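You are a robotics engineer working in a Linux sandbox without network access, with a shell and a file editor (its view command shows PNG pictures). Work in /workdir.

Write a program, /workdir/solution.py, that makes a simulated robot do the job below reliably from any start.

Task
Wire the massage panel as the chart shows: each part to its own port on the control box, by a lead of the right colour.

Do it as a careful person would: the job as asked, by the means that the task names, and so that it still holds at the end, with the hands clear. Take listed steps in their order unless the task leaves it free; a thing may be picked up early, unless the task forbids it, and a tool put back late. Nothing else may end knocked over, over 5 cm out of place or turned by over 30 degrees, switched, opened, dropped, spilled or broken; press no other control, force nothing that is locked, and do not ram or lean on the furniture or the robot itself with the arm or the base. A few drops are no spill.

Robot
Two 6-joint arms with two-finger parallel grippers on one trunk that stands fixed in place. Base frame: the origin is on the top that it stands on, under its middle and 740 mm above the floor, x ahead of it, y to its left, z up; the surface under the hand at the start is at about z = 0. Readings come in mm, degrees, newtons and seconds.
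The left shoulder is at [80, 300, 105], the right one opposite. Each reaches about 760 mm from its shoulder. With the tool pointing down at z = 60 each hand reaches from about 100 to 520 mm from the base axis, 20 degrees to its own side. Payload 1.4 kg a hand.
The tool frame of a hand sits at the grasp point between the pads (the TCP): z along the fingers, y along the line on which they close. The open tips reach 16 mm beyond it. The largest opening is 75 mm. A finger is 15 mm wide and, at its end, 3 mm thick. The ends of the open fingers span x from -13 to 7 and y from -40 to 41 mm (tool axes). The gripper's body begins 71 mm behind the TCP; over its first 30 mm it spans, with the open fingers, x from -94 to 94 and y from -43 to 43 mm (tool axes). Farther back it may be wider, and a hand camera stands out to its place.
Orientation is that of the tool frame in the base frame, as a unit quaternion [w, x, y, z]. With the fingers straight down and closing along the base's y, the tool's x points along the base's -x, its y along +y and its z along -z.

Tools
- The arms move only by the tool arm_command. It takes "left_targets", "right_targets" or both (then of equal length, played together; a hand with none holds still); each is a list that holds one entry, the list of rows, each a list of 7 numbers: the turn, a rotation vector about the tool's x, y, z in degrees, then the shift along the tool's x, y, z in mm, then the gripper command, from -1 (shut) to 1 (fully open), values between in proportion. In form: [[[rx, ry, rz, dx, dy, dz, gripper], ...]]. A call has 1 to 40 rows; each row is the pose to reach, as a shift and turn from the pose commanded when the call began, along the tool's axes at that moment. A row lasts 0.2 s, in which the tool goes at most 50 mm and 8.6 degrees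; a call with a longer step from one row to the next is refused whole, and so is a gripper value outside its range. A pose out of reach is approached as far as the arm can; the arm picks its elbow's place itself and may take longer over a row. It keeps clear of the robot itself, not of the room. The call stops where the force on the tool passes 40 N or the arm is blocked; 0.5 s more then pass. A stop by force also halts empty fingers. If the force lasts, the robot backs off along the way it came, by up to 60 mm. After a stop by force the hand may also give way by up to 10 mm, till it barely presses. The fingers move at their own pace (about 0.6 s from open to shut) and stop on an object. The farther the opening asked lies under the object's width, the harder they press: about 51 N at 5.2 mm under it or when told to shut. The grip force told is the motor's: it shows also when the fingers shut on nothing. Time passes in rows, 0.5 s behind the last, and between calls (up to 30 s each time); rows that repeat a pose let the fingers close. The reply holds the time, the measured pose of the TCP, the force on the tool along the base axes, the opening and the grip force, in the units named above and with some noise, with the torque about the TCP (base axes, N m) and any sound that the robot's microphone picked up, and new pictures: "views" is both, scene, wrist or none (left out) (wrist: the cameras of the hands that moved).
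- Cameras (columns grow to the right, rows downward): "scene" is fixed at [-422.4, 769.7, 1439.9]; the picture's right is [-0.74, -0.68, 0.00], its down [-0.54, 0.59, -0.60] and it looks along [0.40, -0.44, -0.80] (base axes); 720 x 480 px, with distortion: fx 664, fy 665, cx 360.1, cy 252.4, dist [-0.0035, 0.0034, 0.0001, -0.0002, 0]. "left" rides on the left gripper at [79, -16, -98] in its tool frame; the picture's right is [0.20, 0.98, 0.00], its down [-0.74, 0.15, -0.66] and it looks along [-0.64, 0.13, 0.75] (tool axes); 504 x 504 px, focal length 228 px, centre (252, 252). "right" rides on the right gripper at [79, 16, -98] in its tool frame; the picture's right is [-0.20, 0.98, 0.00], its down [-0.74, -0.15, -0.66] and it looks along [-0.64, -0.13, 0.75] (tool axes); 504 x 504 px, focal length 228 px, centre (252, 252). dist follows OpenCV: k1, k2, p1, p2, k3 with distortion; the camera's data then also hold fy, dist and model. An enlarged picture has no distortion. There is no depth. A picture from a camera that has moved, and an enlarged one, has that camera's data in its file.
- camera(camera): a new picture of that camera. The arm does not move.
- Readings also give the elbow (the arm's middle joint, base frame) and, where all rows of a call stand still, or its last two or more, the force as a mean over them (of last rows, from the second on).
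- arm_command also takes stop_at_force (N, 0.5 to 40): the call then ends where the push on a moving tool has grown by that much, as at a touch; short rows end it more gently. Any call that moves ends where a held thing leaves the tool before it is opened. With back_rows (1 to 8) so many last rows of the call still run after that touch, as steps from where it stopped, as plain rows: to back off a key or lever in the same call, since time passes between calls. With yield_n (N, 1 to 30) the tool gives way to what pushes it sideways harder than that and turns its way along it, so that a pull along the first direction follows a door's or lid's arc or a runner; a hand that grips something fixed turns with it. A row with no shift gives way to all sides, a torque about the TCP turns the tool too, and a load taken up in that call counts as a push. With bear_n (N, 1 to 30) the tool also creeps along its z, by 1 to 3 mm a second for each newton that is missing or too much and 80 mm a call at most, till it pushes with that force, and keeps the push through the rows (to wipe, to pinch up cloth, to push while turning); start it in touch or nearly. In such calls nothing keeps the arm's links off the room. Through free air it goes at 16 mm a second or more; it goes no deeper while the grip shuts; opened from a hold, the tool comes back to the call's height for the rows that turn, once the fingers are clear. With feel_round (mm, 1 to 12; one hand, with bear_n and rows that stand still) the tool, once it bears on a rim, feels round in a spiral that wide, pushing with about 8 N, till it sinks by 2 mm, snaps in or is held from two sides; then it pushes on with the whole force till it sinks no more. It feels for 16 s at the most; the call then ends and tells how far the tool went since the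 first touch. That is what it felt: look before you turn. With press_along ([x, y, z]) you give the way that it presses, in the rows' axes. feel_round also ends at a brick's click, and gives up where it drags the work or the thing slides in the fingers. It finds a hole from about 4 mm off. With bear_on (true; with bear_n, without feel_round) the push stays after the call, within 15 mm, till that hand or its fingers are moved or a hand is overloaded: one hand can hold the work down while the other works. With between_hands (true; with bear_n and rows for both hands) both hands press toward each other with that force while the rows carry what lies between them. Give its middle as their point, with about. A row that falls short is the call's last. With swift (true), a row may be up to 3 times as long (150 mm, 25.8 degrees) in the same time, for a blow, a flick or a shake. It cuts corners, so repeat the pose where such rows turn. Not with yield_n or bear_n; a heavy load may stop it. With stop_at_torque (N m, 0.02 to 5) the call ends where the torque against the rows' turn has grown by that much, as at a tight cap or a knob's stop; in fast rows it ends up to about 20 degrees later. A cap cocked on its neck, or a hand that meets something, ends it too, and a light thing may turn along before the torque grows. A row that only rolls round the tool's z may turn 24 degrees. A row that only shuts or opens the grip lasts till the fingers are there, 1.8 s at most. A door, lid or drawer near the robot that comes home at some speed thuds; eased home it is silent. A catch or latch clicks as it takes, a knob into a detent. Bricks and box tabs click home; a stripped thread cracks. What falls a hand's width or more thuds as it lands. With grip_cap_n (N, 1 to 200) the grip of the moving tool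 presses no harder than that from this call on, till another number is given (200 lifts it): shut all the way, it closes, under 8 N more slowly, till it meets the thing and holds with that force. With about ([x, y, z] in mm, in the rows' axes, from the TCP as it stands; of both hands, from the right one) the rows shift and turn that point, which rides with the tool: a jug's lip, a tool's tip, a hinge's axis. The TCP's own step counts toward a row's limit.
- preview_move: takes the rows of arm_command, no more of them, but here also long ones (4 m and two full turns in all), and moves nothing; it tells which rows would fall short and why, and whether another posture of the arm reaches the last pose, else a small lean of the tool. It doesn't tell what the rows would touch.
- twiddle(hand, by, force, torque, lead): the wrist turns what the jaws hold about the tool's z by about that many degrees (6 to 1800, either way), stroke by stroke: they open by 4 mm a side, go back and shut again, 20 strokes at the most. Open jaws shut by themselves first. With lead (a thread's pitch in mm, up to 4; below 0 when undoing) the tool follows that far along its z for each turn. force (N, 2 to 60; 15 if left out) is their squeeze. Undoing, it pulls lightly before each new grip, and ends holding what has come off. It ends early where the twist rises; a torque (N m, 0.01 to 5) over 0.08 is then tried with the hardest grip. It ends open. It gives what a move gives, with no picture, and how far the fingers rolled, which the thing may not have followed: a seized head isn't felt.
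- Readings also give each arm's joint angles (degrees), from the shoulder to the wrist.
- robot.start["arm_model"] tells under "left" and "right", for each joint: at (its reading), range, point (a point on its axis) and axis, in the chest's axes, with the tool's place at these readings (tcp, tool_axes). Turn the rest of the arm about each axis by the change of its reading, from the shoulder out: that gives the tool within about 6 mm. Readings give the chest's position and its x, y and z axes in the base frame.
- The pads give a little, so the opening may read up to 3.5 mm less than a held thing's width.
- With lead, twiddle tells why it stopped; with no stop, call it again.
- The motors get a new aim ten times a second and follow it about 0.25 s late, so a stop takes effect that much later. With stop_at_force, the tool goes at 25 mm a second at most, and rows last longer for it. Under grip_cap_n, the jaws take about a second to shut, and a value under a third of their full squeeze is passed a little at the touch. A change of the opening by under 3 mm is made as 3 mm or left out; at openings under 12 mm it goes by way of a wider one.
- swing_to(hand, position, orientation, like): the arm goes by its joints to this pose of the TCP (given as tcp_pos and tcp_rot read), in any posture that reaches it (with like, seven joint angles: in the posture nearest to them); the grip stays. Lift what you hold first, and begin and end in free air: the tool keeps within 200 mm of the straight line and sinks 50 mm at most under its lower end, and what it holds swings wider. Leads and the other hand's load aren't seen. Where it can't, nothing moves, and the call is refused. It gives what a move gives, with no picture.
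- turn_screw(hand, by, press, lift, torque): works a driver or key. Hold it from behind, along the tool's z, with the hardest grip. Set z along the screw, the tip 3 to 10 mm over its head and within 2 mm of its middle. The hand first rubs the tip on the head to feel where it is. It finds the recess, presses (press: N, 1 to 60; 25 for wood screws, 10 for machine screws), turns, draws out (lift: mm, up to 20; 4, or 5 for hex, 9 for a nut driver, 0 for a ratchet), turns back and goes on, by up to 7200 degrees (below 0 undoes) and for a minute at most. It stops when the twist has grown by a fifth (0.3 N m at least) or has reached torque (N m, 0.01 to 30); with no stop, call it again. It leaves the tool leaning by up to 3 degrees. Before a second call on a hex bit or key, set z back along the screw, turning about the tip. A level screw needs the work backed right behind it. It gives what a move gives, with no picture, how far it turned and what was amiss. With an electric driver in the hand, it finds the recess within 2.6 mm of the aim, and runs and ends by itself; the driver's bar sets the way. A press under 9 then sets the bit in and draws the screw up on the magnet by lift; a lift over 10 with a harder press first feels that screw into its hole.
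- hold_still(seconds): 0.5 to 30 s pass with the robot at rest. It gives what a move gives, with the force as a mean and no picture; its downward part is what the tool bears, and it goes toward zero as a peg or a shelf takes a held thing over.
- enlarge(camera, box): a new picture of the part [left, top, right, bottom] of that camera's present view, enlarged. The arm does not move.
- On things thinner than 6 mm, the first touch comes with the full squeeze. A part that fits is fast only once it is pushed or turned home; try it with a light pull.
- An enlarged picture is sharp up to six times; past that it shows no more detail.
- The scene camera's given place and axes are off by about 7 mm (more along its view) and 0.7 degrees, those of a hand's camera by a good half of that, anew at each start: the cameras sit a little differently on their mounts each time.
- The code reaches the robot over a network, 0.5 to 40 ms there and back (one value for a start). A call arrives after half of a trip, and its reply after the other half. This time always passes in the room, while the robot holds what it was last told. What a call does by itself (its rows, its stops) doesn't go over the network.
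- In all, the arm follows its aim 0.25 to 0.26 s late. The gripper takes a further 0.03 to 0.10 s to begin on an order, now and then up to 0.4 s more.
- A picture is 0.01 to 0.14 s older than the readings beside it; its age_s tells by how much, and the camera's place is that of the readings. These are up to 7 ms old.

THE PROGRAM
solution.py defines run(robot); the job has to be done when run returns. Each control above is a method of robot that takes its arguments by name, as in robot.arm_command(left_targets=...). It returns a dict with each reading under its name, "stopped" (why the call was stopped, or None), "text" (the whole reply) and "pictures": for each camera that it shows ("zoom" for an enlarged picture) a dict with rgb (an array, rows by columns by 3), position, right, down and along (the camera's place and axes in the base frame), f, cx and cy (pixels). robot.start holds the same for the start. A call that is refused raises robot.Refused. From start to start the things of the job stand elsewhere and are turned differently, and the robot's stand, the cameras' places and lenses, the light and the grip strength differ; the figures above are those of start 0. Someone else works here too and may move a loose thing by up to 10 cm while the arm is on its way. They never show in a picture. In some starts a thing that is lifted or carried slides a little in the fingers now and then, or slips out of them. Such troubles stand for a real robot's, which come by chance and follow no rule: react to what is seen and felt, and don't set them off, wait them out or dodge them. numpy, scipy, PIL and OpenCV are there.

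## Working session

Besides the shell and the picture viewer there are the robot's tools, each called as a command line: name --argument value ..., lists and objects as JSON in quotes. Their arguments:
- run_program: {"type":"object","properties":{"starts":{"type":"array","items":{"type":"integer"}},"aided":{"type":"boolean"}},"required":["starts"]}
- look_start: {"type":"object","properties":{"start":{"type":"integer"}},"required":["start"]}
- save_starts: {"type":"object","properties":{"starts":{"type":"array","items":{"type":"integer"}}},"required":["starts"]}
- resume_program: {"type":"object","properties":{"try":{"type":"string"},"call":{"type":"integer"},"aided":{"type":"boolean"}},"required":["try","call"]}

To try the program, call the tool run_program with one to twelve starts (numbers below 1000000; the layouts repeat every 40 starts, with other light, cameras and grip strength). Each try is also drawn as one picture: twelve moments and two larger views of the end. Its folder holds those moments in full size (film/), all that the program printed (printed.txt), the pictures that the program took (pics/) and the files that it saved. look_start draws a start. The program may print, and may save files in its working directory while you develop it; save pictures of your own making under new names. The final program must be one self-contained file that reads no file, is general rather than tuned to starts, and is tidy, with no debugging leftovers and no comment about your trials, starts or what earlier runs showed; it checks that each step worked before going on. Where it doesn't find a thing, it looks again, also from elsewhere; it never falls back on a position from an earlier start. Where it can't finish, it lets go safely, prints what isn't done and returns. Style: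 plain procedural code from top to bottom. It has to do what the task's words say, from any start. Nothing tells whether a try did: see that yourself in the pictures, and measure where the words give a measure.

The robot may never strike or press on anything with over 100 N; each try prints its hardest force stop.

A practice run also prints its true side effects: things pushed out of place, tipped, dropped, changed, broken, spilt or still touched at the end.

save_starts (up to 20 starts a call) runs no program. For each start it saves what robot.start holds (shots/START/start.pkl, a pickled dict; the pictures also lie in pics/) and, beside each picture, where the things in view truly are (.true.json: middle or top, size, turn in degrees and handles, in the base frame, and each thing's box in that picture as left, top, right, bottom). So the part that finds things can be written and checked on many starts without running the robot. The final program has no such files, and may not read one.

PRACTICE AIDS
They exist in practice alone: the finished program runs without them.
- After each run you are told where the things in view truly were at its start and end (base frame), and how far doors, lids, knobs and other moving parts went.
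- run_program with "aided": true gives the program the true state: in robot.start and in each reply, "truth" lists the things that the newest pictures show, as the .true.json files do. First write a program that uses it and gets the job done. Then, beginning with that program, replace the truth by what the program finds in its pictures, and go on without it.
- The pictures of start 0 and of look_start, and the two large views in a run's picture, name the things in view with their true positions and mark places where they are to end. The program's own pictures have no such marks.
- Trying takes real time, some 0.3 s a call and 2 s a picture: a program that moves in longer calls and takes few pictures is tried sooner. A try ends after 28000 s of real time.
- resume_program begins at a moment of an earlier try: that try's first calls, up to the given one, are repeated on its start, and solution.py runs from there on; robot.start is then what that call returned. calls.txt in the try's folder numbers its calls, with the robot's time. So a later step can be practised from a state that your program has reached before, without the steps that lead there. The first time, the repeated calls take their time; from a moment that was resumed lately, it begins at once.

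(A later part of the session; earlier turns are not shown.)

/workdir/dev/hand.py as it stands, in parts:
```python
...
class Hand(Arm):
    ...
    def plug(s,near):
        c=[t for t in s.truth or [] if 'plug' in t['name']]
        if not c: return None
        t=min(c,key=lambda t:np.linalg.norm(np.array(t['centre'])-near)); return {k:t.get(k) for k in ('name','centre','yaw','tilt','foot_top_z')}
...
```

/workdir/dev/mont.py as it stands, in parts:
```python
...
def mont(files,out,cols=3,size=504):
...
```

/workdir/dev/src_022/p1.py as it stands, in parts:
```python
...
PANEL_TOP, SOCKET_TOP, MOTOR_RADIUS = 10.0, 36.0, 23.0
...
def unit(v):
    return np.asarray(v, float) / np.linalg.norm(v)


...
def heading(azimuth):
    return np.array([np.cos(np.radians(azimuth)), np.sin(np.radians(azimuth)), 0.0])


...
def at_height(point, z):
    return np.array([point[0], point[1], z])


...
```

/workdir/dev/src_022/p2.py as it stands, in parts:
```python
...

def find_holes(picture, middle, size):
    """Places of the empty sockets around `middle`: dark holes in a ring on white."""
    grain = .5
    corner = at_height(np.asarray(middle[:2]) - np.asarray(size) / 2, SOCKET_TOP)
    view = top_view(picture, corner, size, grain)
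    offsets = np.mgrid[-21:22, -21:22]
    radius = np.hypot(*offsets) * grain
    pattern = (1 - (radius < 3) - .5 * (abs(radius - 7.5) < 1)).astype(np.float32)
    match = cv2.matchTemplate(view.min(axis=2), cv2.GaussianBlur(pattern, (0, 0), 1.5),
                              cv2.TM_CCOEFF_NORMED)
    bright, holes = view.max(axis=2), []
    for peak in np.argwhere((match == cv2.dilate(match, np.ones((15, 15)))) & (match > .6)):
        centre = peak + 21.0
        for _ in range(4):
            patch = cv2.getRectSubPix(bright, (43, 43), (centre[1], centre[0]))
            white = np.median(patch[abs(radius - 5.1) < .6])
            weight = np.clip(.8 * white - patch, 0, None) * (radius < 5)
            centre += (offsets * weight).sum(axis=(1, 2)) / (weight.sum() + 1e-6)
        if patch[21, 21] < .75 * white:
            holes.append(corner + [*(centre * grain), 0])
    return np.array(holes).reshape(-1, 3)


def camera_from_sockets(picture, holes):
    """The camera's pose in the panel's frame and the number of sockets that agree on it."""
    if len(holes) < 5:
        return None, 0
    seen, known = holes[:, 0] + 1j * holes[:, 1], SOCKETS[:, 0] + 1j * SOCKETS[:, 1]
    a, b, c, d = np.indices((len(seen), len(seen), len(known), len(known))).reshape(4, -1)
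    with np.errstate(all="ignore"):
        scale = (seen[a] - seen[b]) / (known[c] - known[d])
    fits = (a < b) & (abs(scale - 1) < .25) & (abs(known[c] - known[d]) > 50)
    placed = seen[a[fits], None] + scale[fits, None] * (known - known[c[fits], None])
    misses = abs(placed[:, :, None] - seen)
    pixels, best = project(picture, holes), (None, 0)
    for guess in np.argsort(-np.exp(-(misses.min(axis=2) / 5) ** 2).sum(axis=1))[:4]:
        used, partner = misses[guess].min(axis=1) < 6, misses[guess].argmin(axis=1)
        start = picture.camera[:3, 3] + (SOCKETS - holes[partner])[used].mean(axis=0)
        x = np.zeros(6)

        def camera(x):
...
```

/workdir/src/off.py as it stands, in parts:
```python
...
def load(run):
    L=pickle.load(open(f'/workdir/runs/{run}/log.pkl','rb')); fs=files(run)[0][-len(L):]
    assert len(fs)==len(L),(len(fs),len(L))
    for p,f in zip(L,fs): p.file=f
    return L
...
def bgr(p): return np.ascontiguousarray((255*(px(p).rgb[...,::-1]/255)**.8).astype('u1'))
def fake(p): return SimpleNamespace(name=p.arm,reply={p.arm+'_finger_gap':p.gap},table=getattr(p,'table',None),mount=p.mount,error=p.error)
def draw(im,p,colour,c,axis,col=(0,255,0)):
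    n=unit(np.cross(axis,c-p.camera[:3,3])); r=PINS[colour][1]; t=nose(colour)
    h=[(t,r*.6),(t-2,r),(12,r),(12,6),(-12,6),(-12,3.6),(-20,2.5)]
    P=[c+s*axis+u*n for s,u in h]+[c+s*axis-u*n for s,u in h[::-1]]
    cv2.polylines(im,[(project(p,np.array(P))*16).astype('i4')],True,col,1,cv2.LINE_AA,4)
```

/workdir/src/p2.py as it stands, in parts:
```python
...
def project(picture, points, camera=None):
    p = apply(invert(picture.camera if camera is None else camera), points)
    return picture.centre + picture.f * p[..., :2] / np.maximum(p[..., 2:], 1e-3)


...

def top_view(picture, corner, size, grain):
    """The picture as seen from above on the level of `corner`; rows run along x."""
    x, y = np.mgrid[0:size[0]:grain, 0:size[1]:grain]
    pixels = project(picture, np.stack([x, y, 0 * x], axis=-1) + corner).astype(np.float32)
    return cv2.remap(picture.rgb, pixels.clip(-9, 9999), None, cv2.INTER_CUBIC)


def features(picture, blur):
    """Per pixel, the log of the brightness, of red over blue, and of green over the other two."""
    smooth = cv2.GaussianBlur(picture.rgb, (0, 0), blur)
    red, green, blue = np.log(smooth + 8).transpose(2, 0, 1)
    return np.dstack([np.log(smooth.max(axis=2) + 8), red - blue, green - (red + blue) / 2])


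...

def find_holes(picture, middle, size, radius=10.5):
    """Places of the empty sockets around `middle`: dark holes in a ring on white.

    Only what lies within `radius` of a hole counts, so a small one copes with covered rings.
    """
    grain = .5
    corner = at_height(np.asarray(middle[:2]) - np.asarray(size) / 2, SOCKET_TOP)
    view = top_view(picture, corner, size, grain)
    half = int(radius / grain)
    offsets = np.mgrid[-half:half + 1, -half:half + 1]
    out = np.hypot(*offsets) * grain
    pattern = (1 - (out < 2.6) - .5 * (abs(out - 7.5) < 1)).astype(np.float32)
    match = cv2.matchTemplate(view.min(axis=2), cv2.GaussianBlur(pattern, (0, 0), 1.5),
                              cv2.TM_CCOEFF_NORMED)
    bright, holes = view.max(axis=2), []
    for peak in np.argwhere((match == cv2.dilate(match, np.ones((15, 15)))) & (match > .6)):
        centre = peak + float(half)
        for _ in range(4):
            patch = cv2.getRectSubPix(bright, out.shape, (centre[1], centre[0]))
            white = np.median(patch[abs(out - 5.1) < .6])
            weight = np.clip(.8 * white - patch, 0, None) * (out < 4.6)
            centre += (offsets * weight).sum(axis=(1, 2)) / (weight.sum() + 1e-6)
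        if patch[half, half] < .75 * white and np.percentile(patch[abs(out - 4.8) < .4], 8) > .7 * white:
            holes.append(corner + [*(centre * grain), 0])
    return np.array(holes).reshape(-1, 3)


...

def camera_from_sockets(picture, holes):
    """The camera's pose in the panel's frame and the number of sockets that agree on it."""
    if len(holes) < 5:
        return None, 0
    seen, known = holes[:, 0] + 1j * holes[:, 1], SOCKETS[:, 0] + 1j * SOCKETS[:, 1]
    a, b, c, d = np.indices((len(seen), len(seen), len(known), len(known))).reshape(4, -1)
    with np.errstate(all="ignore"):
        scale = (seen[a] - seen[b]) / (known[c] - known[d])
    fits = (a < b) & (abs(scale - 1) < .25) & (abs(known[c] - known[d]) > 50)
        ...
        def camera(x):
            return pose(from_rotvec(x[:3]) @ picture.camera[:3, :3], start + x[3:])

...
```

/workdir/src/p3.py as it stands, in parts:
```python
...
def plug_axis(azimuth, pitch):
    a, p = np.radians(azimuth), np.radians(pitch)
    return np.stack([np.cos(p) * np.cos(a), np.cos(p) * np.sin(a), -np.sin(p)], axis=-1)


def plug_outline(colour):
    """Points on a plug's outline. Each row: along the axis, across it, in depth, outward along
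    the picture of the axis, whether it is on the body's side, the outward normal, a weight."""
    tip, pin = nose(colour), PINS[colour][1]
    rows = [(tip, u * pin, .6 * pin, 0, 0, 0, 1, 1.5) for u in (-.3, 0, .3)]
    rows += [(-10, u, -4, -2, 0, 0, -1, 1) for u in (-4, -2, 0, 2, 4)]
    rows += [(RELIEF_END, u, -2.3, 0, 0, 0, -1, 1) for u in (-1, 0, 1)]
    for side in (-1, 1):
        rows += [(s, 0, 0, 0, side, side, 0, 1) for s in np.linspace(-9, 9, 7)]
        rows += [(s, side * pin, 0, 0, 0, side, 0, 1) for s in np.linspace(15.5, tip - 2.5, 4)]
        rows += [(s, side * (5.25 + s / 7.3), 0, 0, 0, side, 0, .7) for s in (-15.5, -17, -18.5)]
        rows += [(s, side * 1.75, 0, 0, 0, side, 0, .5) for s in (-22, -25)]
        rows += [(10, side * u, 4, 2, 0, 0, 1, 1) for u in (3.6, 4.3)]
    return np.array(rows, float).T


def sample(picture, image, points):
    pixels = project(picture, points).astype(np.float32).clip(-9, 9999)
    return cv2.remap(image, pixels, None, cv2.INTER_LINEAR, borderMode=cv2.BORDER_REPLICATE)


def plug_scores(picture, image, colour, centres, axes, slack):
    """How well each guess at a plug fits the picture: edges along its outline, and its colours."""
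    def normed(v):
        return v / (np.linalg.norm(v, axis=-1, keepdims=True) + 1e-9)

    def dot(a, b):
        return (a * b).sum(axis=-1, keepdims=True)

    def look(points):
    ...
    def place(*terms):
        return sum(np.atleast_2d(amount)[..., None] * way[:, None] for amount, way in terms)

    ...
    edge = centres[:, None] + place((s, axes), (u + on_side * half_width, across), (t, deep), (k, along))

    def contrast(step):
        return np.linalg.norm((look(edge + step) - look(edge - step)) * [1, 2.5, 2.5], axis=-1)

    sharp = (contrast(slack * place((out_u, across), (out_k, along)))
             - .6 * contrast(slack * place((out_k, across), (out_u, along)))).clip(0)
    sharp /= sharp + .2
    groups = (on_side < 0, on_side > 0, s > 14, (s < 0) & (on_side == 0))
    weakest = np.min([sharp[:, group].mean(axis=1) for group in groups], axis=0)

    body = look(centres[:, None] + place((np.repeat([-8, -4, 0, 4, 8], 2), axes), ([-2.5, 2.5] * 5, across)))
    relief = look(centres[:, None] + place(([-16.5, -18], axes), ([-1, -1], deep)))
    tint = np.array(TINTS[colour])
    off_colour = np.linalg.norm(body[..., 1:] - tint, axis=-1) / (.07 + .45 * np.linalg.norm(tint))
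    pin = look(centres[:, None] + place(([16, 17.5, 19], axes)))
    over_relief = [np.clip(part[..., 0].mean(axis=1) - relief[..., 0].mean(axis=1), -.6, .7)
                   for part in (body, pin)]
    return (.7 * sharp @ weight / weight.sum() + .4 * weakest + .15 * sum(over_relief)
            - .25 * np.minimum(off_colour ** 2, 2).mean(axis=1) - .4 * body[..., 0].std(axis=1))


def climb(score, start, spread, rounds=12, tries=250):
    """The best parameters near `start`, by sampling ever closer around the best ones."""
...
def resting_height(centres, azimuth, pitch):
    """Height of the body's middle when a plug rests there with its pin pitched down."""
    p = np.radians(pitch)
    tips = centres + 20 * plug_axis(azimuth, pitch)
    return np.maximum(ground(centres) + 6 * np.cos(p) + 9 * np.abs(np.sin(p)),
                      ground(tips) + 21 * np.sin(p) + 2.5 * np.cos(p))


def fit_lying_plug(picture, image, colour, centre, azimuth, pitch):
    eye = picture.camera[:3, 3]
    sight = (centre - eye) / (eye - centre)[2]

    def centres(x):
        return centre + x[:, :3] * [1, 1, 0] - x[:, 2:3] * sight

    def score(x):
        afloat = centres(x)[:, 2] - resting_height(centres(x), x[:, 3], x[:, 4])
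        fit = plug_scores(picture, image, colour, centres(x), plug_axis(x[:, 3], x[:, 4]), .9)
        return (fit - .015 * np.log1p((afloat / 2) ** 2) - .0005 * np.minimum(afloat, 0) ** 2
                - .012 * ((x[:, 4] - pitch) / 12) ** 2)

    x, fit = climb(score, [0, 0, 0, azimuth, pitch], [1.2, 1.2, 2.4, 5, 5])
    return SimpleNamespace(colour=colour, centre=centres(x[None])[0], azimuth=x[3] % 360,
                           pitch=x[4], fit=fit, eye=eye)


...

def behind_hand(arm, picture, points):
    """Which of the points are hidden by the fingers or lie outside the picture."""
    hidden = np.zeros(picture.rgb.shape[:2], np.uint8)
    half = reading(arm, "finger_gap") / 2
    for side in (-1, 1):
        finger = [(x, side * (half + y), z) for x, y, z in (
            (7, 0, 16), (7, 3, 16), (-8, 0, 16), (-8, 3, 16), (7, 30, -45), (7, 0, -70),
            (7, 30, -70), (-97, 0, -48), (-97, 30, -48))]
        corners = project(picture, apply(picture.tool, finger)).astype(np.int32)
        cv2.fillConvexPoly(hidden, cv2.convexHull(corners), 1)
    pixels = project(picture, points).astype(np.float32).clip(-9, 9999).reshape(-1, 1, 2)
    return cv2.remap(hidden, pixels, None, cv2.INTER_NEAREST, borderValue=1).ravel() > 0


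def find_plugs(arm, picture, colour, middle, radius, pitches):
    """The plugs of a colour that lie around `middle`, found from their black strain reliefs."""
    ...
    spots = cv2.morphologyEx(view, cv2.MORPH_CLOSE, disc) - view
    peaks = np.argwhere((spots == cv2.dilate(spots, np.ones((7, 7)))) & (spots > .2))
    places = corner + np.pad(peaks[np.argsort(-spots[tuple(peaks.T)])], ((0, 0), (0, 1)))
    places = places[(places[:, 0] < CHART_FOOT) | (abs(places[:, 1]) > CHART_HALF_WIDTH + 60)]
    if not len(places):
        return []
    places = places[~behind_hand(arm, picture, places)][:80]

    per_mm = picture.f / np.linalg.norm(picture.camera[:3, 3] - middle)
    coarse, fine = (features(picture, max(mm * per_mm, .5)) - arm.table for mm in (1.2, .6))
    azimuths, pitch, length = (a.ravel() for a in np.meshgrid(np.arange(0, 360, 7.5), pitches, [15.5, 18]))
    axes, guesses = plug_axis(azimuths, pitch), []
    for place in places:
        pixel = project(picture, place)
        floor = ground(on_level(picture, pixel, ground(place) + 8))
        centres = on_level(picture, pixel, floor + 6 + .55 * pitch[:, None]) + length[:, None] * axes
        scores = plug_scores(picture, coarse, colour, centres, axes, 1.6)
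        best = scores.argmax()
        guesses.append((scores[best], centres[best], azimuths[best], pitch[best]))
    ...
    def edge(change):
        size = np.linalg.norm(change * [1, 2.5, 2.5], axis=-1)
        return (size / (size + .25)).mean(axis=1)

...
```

View /workdir/start0/pics/000_scene.png

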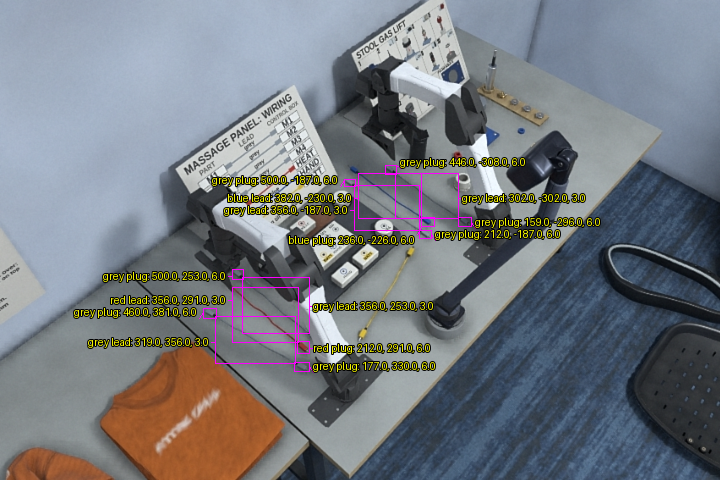

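View /workdir/pics/m1.png

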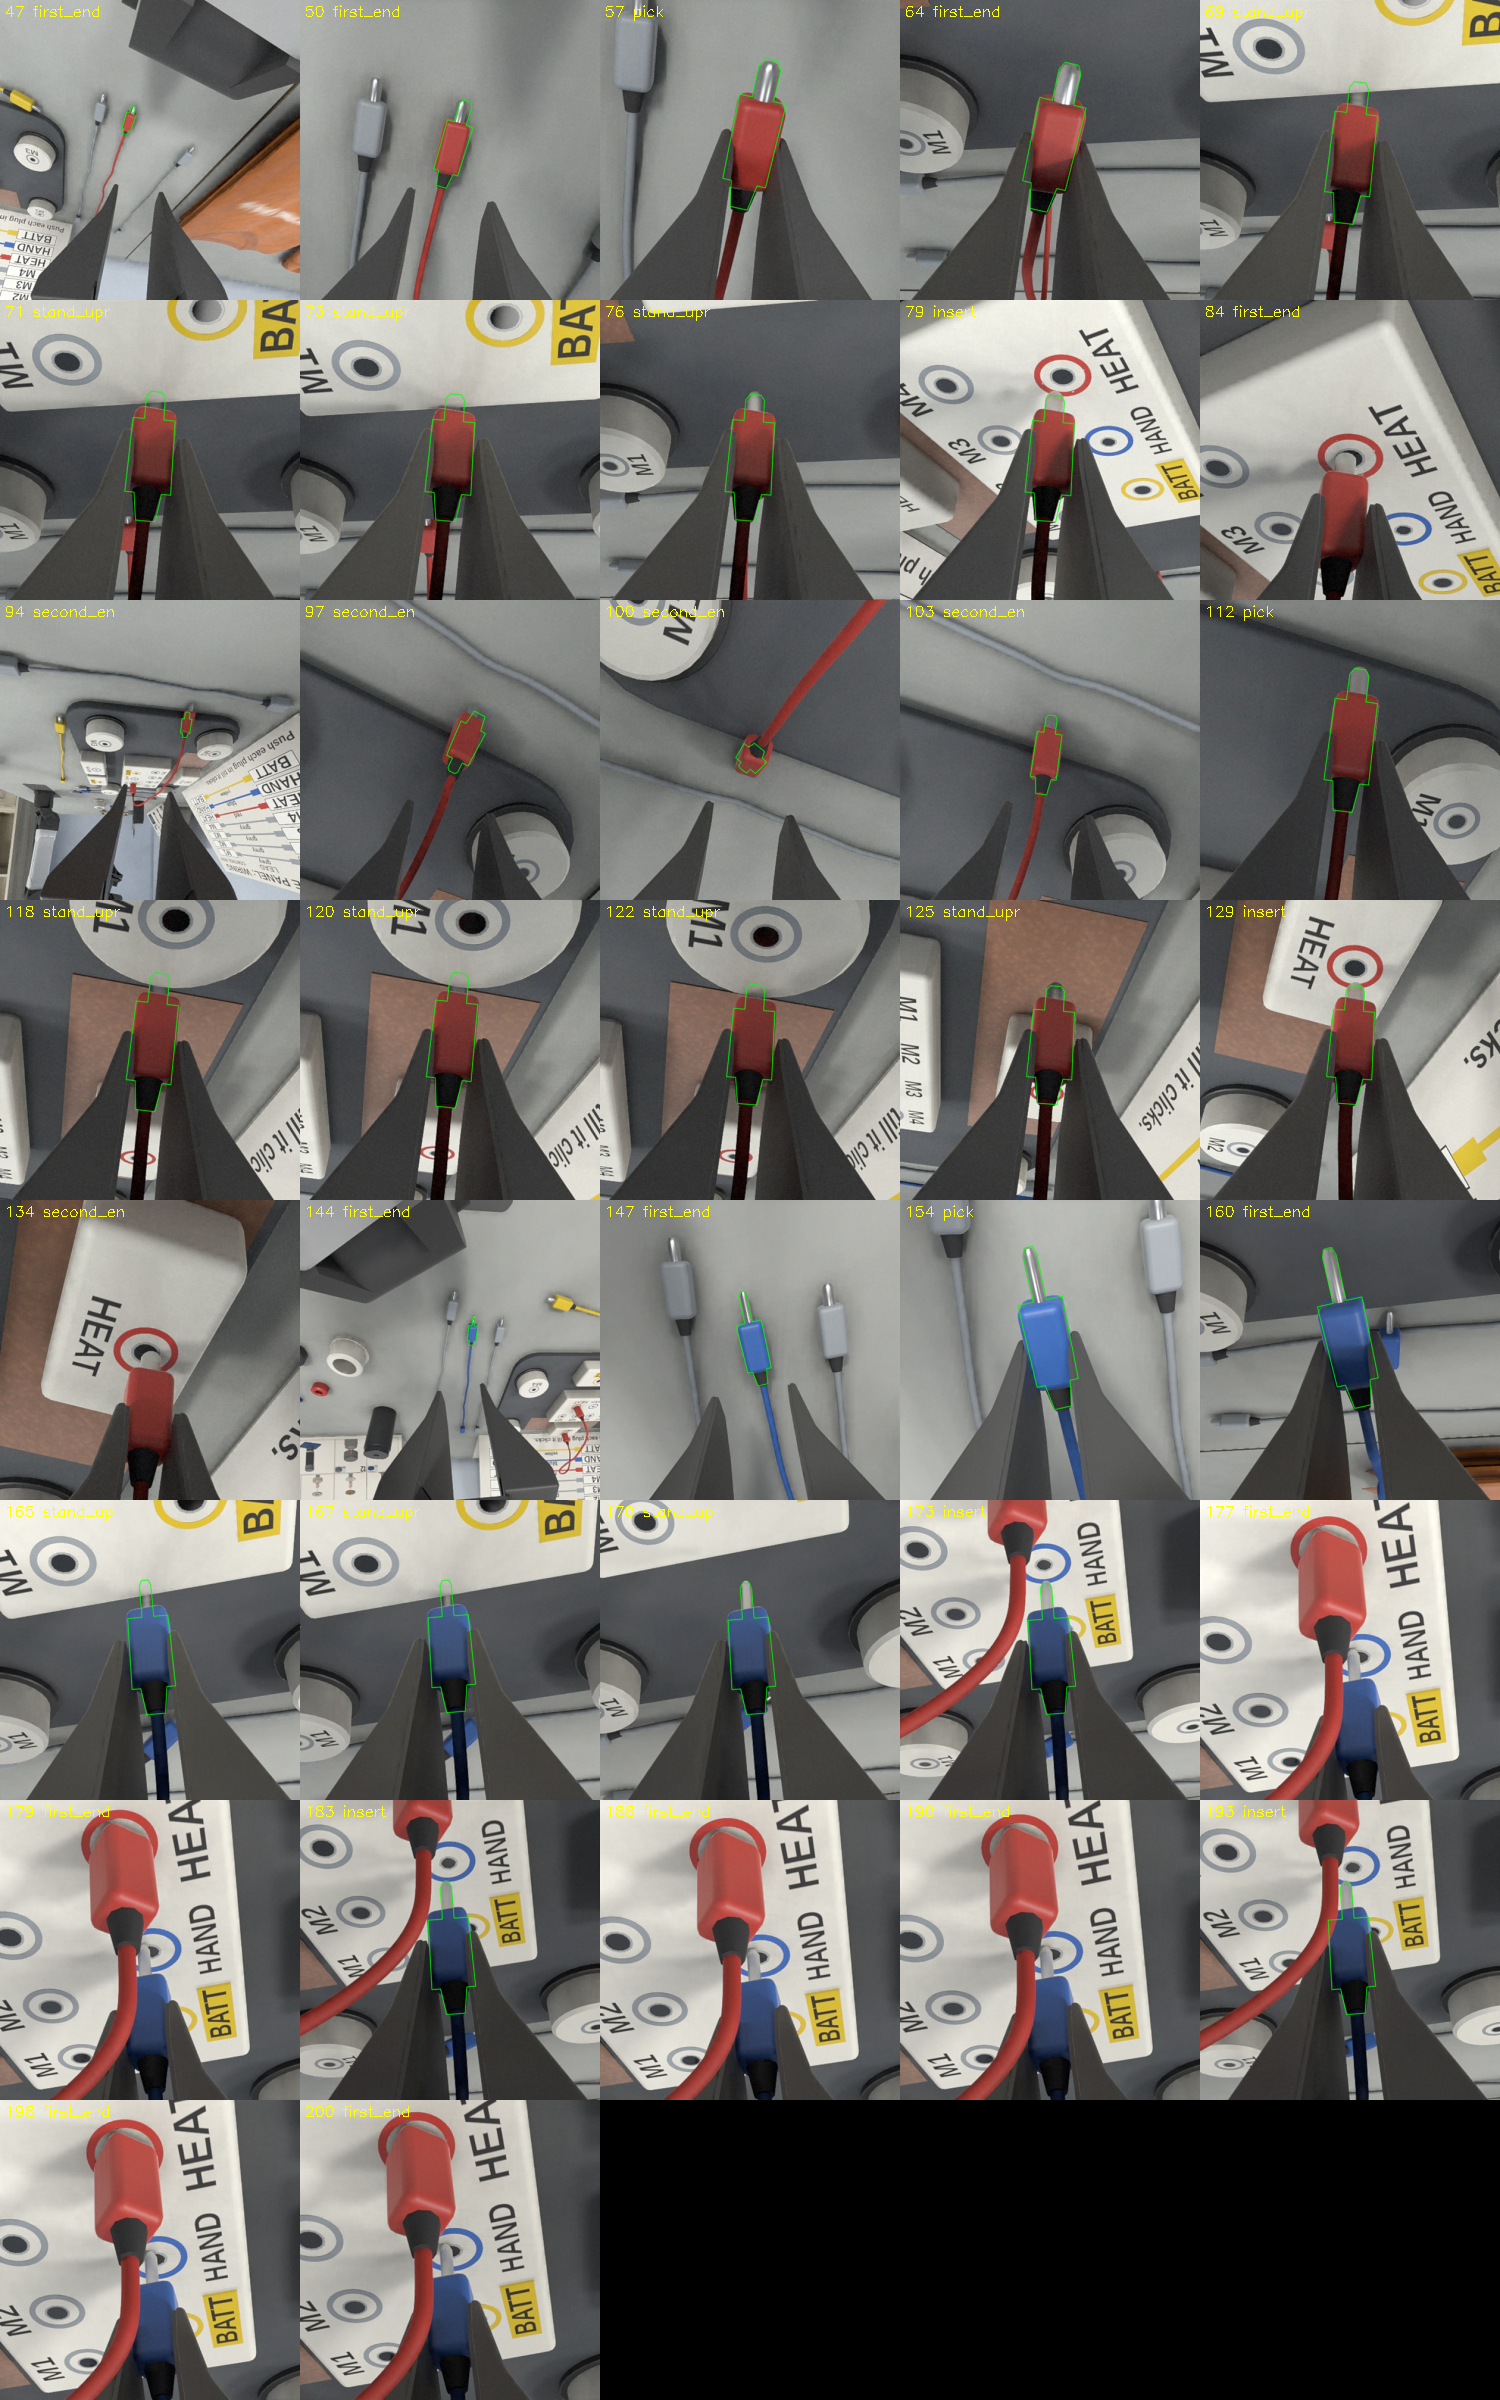

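View /workdir/pics/m.png

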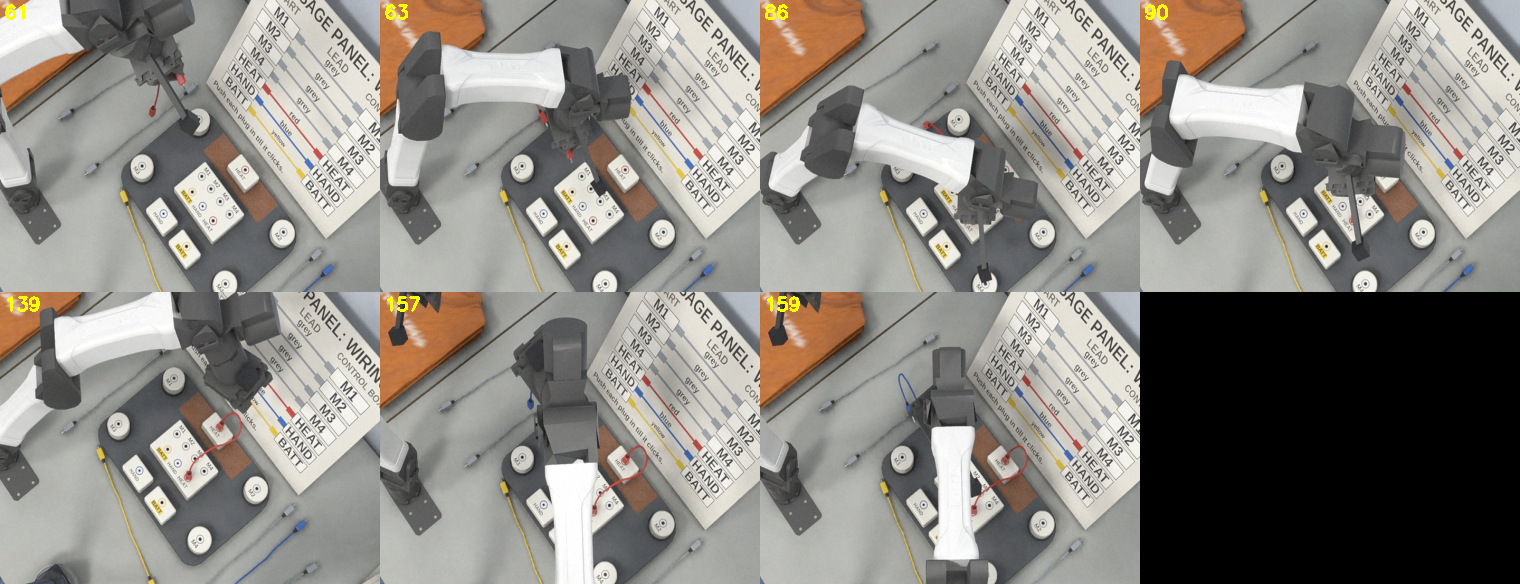

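```bash
cd /workdir/src; python3 - <<'EOF'
import re
s=open('p2.py').read()
a=s.index('def find_holes'); b=s.index('def camera_from_sockets')
s=s[:a]+'''def find_holes(picture, middle, size):
    """Places of the empty sockets around `middle`: dark holes in a ring on white."""
    grain, half = .5, 21
    corner = at_height(np.asarray(middle[:2]) - np.asarray(size) / 2, SOCKET_TOP)
    view = top_view(picture, corner, size, grain)
    offsets = np.mgrid[-half:half + 1, -half:half + 1]
    out = np.hypot(*offsets) * grain
    pattern = (1 - (out < 2.6) - .5 * (abs(out - 7.5) < 1)).astype(np.float32)
    match = cv2.matchTemplate(view.min(axis=2), cv2.GaussianBlur(pattern, (0, 0), 1.5),
                              cv2.TM_CCOEFF_NORMED)
    bright, holes = view.max(axis=2), []
    for peak in np.argwhere((match == cv2.dilate(match, np.ones((15, 15)))) & (match > .6)):
        centre = peak + float(half)
        for _ in range(4):
            patch = cv2.getRectSubPix(bright, out.shape, (centre[1], centre[0]))
            white = np.median(patch[abs(out - 5.1) < .6])
            weight = np.clip(.8 * white - patch, 0, None) * (out < 4.6)
            centre += (offsets * weight).sum(axis=(1, 2)) / (weight.sum() + 1e-6)
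        if patch[half, half] < .75 * white and np.percentile(patch[abs(out - 4.8) < .4], 8) > .7 * white:
            holes.append(corner + [*(centre * grain), 0])
    return np.array(holes).reshape(-1, 3)


def find_ring(picture, socket):
    """Where the picture shows a socket, by the ring around it, which may be partly hidden."""
    image = np.log(cv2.GaussianBlur(picture.rgb.min(axis=2), (0, 0), 1.5) + 8)
    spokes = np.array([heading(azimuth) for azimuth in range(0, 360, 6)])
    centre = socket
    for width, grain in ((9, .4), (.6, .1)):
        centres = centre + np.pad(np.mgrid[-width:width:grain, -width:width:grain].reshape(2, -1).T,
                                  ((0, 0), (0, 1)))
        inner, first, second, outer = (sample(picture, image, centres[:, None] + radius * spokes)
                                       for radius in (6.25, 7.1, 8.3, 9.15))
        edges = np.minimum(inner - first, outer - second).clip(0)
        scores = (edges / (edges + .2)).mean(axis=1)
        centre = centres[scores.argmax()]
    note('   ring',centre-socket,scores.max())
    return centre if scores.max() > .15 else socket


'''+s[b:]
t=open('p3.py').read()
a=t.index('def sample('); b=t.index('def plug_scores')
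smp=t[a:b]; t=t[:a]+t[b:]
s=s.replace('def top_view(',smp+'def top_view(')
open('p2.py','w').write(s)
a=t.index('def fit_lying_plug'); b=t.index('def behind_hand')
t=t[:a]+'''def discord(earlier, centres, axes):
    """How badly guesses at a plug agree with an earlier sight of it, which tells little of depth."""
    ray, axis = unit(earlier.centre - earlier.eye), plug_axis(earlier.azimuth, earlier.pitch)
    off = centres - earlier.centre
    return (3 * np.log1p((np.cross(off, ray) ** 2).sum(axis=1) / 3.5 ** 2) + (off @ ray / 12) ** 2
            + (axes @ unit(np.cross(ray, axis)) / .06) ** 2 + ((axes - axis) ** 2).sum(axis=1) / .4 ** 2)


def fit_lying_plug(picture, image, colour, centre, azimuth, pitch, earlier=None):
    """Refine a guess. A plug most likely rests on something, lies flat and isn't seen end on."""
    eye = picture.camera[:3, 3]
    sight = (centre - eye) / (eye - centre)[2]

    def placed(x):
        return centre + x[:, :3] * [1, 1, 0] - x[:, 2:3] * sight, plug_axis(x[:, 3], x[:, 4])

    def score(x):
        centres, axes = placed(x)
        afloat = centres[:, 2] - resting_height(centres, x[:, 3], x[:, 4])
        doubt = (np.log1p((afloat / 2) ** 2) + (np.minimum(afloat, 0) / 5) ** 2
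                 + 2 - 2 * np.exp(-(x[:, 4] / 8) ** 2) + 40 * (abs(axes @ unit(sight)) - .65).clip(0)
                 + (discord(earlier, centres, axes) if earlier else ((x[:, 4] - pitch) / 15) ** 2))
        return plug_scores(picture, image, colour, centres, axes, .9) - .015 * doubt

    x, fit = climb(score, [0, 0, 0, azimuth, pitch], [1.2, 1.2, 5 if earlier else 2.4, 5, 6])
    return SimpleNamespace(colour=colour, centre=placed(x[None])[0][0], azimuth=x[3] % 360,
                           pitch=x[4], fit=fit, eye=eye)


def blurred_views(arm, picture, place):
    """The picture's features against the table's, for a coarse and for a fine fit at that place."""
    per_mm = picture.f / np.linalg.norm(picture.camera[:3, 3] - place)
    return [features(picture, max(mm * per_mm, .5)) - arm.table for mm in (1.2, .6)]


def find_again(arm, picture, earlier):
    """The best fit of a plug close to where an earlier picture showed it."""
    coarse, fine = blurred_views(arm, picture, earlier.centre)
    shifts = np.arange(-12, 13, 1.5)
    centres = earlier.centre + np.array([(x, y, 0) for x in shifts for y in shifts])
    guesses = []
    for azimuth in earlier.azimuth + np.arange(-32, 33, 8):
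        for pitch in np.clip(earlier.pitch + np.arange(-24, 25, 12), -10, 75):
            axes = np.tile(plug_axis(azimuth, pitch), (len(centres), 1))
            doubt = discord(earlier, earlier.centre[None], axes[:1])[0]
            if doubt < 12:
                scores = plug_scores(picture, coarse, earlier.colour, centres, axes, 1.6) - .01 * doubt
                guesses.append((scores.max(), centres[scores.argmax()], azimuth, pitch))
    return max((fit_lying_plug(picture, fine, earlier.colour, *guess[1:], earlier)
                for guess in sorted(guesses, key=lambda guess: -guess[0])[:4]), key=lambda plug: plug.fit)


'''+t[b:]
t=t.replace('''    per_mm = picture.f / np.linalg.norm(picture.camera[:3, 3] - middle)
    coarse, fine = (features(picture, max(mm * per_mm, .5)) - arm.table for mm in (1.2, .6))
''','''    coarse, fine = blurred_views(arm, picture, middle)
''')
open('p3.py','w').write(t)
EOF
cat > t.py <<'EOF'
exec(open('/workdir/src/off.py').read())
import time
def note(*a): print(*[np.round(x,2).tolist() if not isinstance(x,str) else x for x in a])
L=load('022_start14'); ims=[]; prev=None
for p in L:
    if p.call in (79,84,129,134,173,177,179,183,188,193,200):
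        sock=at_height({79:(-25,-36),84:(-25,-36),129:(95,0),134:(95,0)}.get(p.call,(-25,0)),36); im=bgr(p); c=find_ring(p,sock); print(p.call,[h-sock for h in find_holes(p,sock,(50,50))])
        for r in (6.7,8.7): cv2.polylines(im,[(project(p,np.array([c+r*heading(a) for a in range(0,360,10)]))*16).astype('i4')],True,(0,255,0),1,cv2.LINE_AA,4)
        if p.call in (84,134,177,200): ims.append(im)
    if hasattr(p,'found'):
        c,m,r,pi,_=p.found; im=bgr(p); t0=time.time()
        if r>100: F=find_plugs(fake(p),p,c,m,r,(5,25,50) if pi>5 else (0,)); prev=F[0]
        else: F=[find_again(fake(p),p,prev)]
        print(p.call,'%.1fs'%(time.time()-t0),[(q.colour,q.centre.round(1).tolist(),round(q.azimuth),round(q.pitch),round(q.fit,2)) for q in F])
        for q in F: draw(im,p,q.colour,q.centre,plug_axis(q.azimuth,q.pitch))
        ims.append(im)
mont(ims,'/workdir/pics/m.png',4,330)
EOF
python3 t.py
```

```text
47 0.6s [('red', [-170.1, 258.6, 6.0], 182, -2, np.float64(0.86))]
50 0.3s [('red', [-172.0, 259.1, 6.3], 178, -2, np.float64(0.89))]
   ring [0.9, 0.9, 0.0] 0.7200000286102295
79 [array([1.05, 1.25, 0.  ])]
   ring [1.1, 1.2, 0.0] 0.6299999952316284
84 []
94 0.7s [('red', [19.1, 184.9, 14.7], 95, 36, np.float64(0.89))]
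97 0.3s [('red', [20.0, 186.9, 18.1], 86, 65, np.float64(0.74))]
100 0.3s [('red', [23.6, 189.9, 17.9], 91, 55, np.float64(0.51))]
103 0.3s [('red', [23.6, 184.8, 17.4], 81, 63, np.float64(0.72))]
   ring [0.2, 0.5, 0.0] 0.7099999785423279
129 [array([0.28, 0.28, 0.  ])]
   ring [-1.1, -0.4, 0.0] 0.6700000166893005
134 []
144 0.2s [('blue', [-171.5, -260.2, 6.0], 179, -2, np.float64(0.79))]
147 0.3s [('blue', [-170.8, -258.8, 5.5], 181, -2, np.float64(0.9))]
   ring [0.4, 0.8, 0.0] 0.5099999904632568
173 []
   ring [-1.5, 2.2, 0.0] 0.44999998807907104
177 []
   ring [0.5, -0.5, 0.0] 0.46000000834465027
179 []
   ring [-1.2, 2.1, 0.0] 0.5299999713897705
183 []
   ring [-1.6, 2.4, 0.0] 0.4399999976158142
188 []
   ring [-1.2, 2.6, 0.0] 0.47999998927116394
193 []
   ring [-0.3, -0.5, 0.0] 0.4699999988079071
200 []
```

View /workdir/pics/m.png

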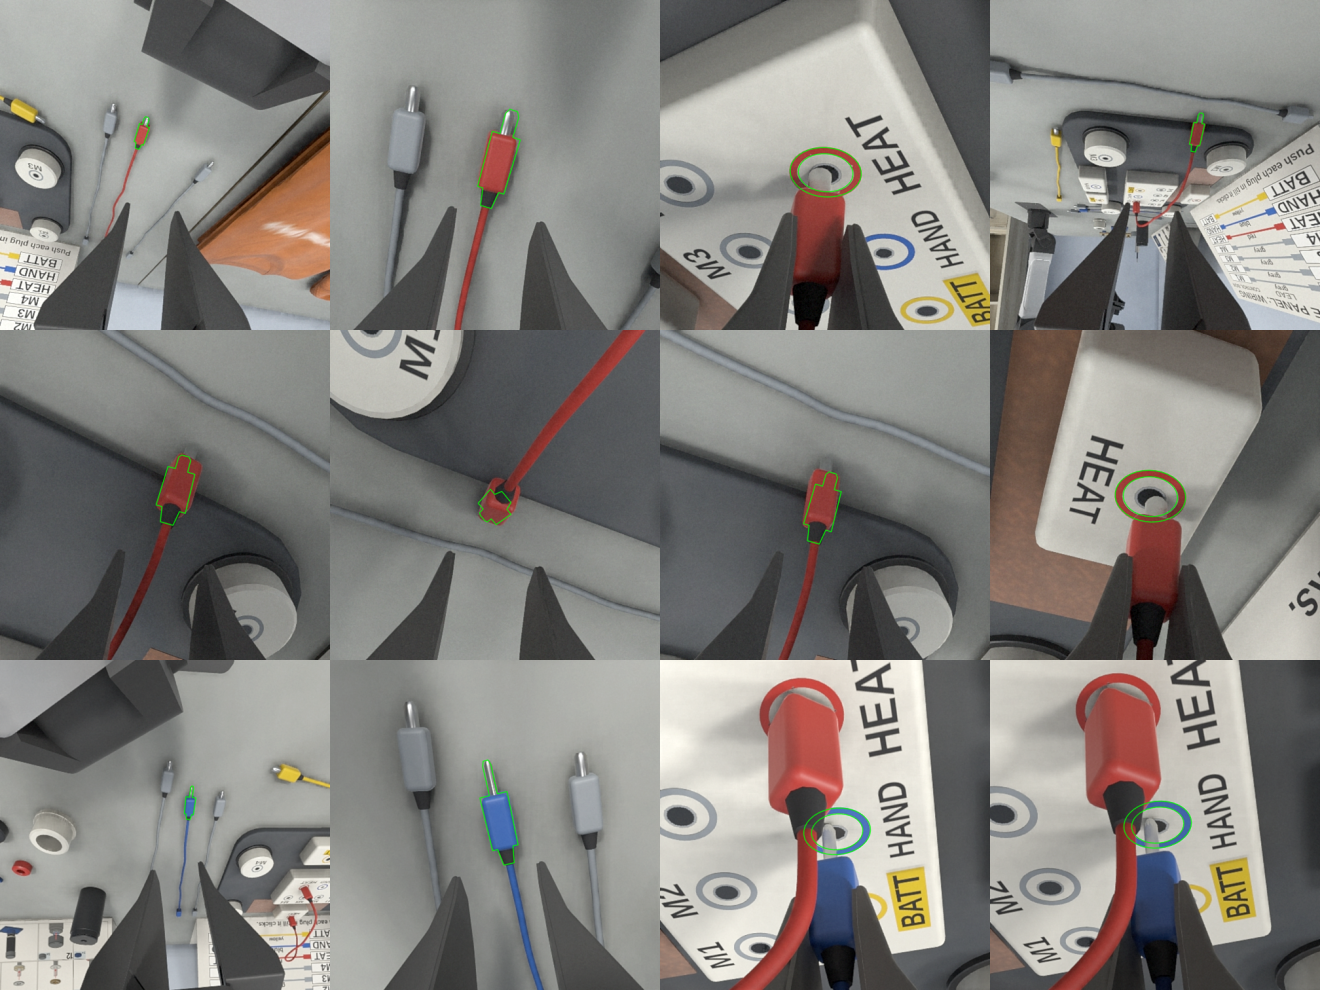

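```bash
cd /workdir/src; python3 - <<'EOF'
t=open('p3.py').read()
t=t.replace('''        rows += [(10, side * u, 4, 2, 0, 0, 1, 1) for u in (3.6, 4.3)]
''','''        rows += [(10, side * u, 4, 2, 0, 0, 1, 1.5) for u in (3.6, 4.3)]
        rows += [(10, 0, 4, k, side, side, 0, -1.5) for k in (4, 6)]
''')
t=t.replace('''    groups = (on_side < 0, on_side > 0, s > 14, (s < 0) & (on_side == 0))
    weakest = np.min([sharp[:, group].mean(axis=1) for group in groups], axis=0)
''','''    groups = (on_side < 0, on_side > 0, s >= 10, (s < 0) & (on_side == 0))
    weakest = np.min([sharp[:, group & (weight > 0)].mean(axis=1) for group in groups], axis=0)
''')
t=t.replace('''    return (.7 * sharp @ weight / weight.sum() + .4 * weakest + .15 * sum(over_relief)
''','''    return (.7 * sharp @ weight / weight.sum() + .4 * weakest + .15 * sum(over_relief)
            - .3 * (np.linalg.norm(pin[:, 1:, 1:], axis=-1) - .15).clip(0, .6).mean(axis=1)
''')
t=t.replace("whether it is on the body's side, the outward normal, a weight.","whether it is on the body's side, the outward normal, and a weight,\n    which is below zero where there must be no edge.")
open('p3.py','w').write(t)
EOF
python3 t.py | grep s\ 
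```

```text
47 0.3s [('red', [-170.8, 258.5, 6.5], 182, -4, np.float64(0.96))]
50 0.3s [('red', [-171.7, 259.0, 5.6], 178, -2, np.float64(1.01))]
94 0.7s [('red', [19.1, 184.8, 14.8], 95, 37, np.float64(1.0))]
97 0.3s [('red', [20.4, 188.5, 17.8], 88, 54, np.float64(0.81))]
100 0.3s [('red', [22.8, 188.6, 17.8], 100, 56, np.float64(0.36))]
103 0.3s [('red', [21.8, 186.9, 16.9], 96, 50, np.float64(0.81))]
144 0.3s [('blue', [-171.3, -260.1, 5.7], 179, -1, np.float64(0.89))]
147 0.3s [('blue', [-170.8, -258.8, 5.4], 181, -1, np.float64(1.01))]
```

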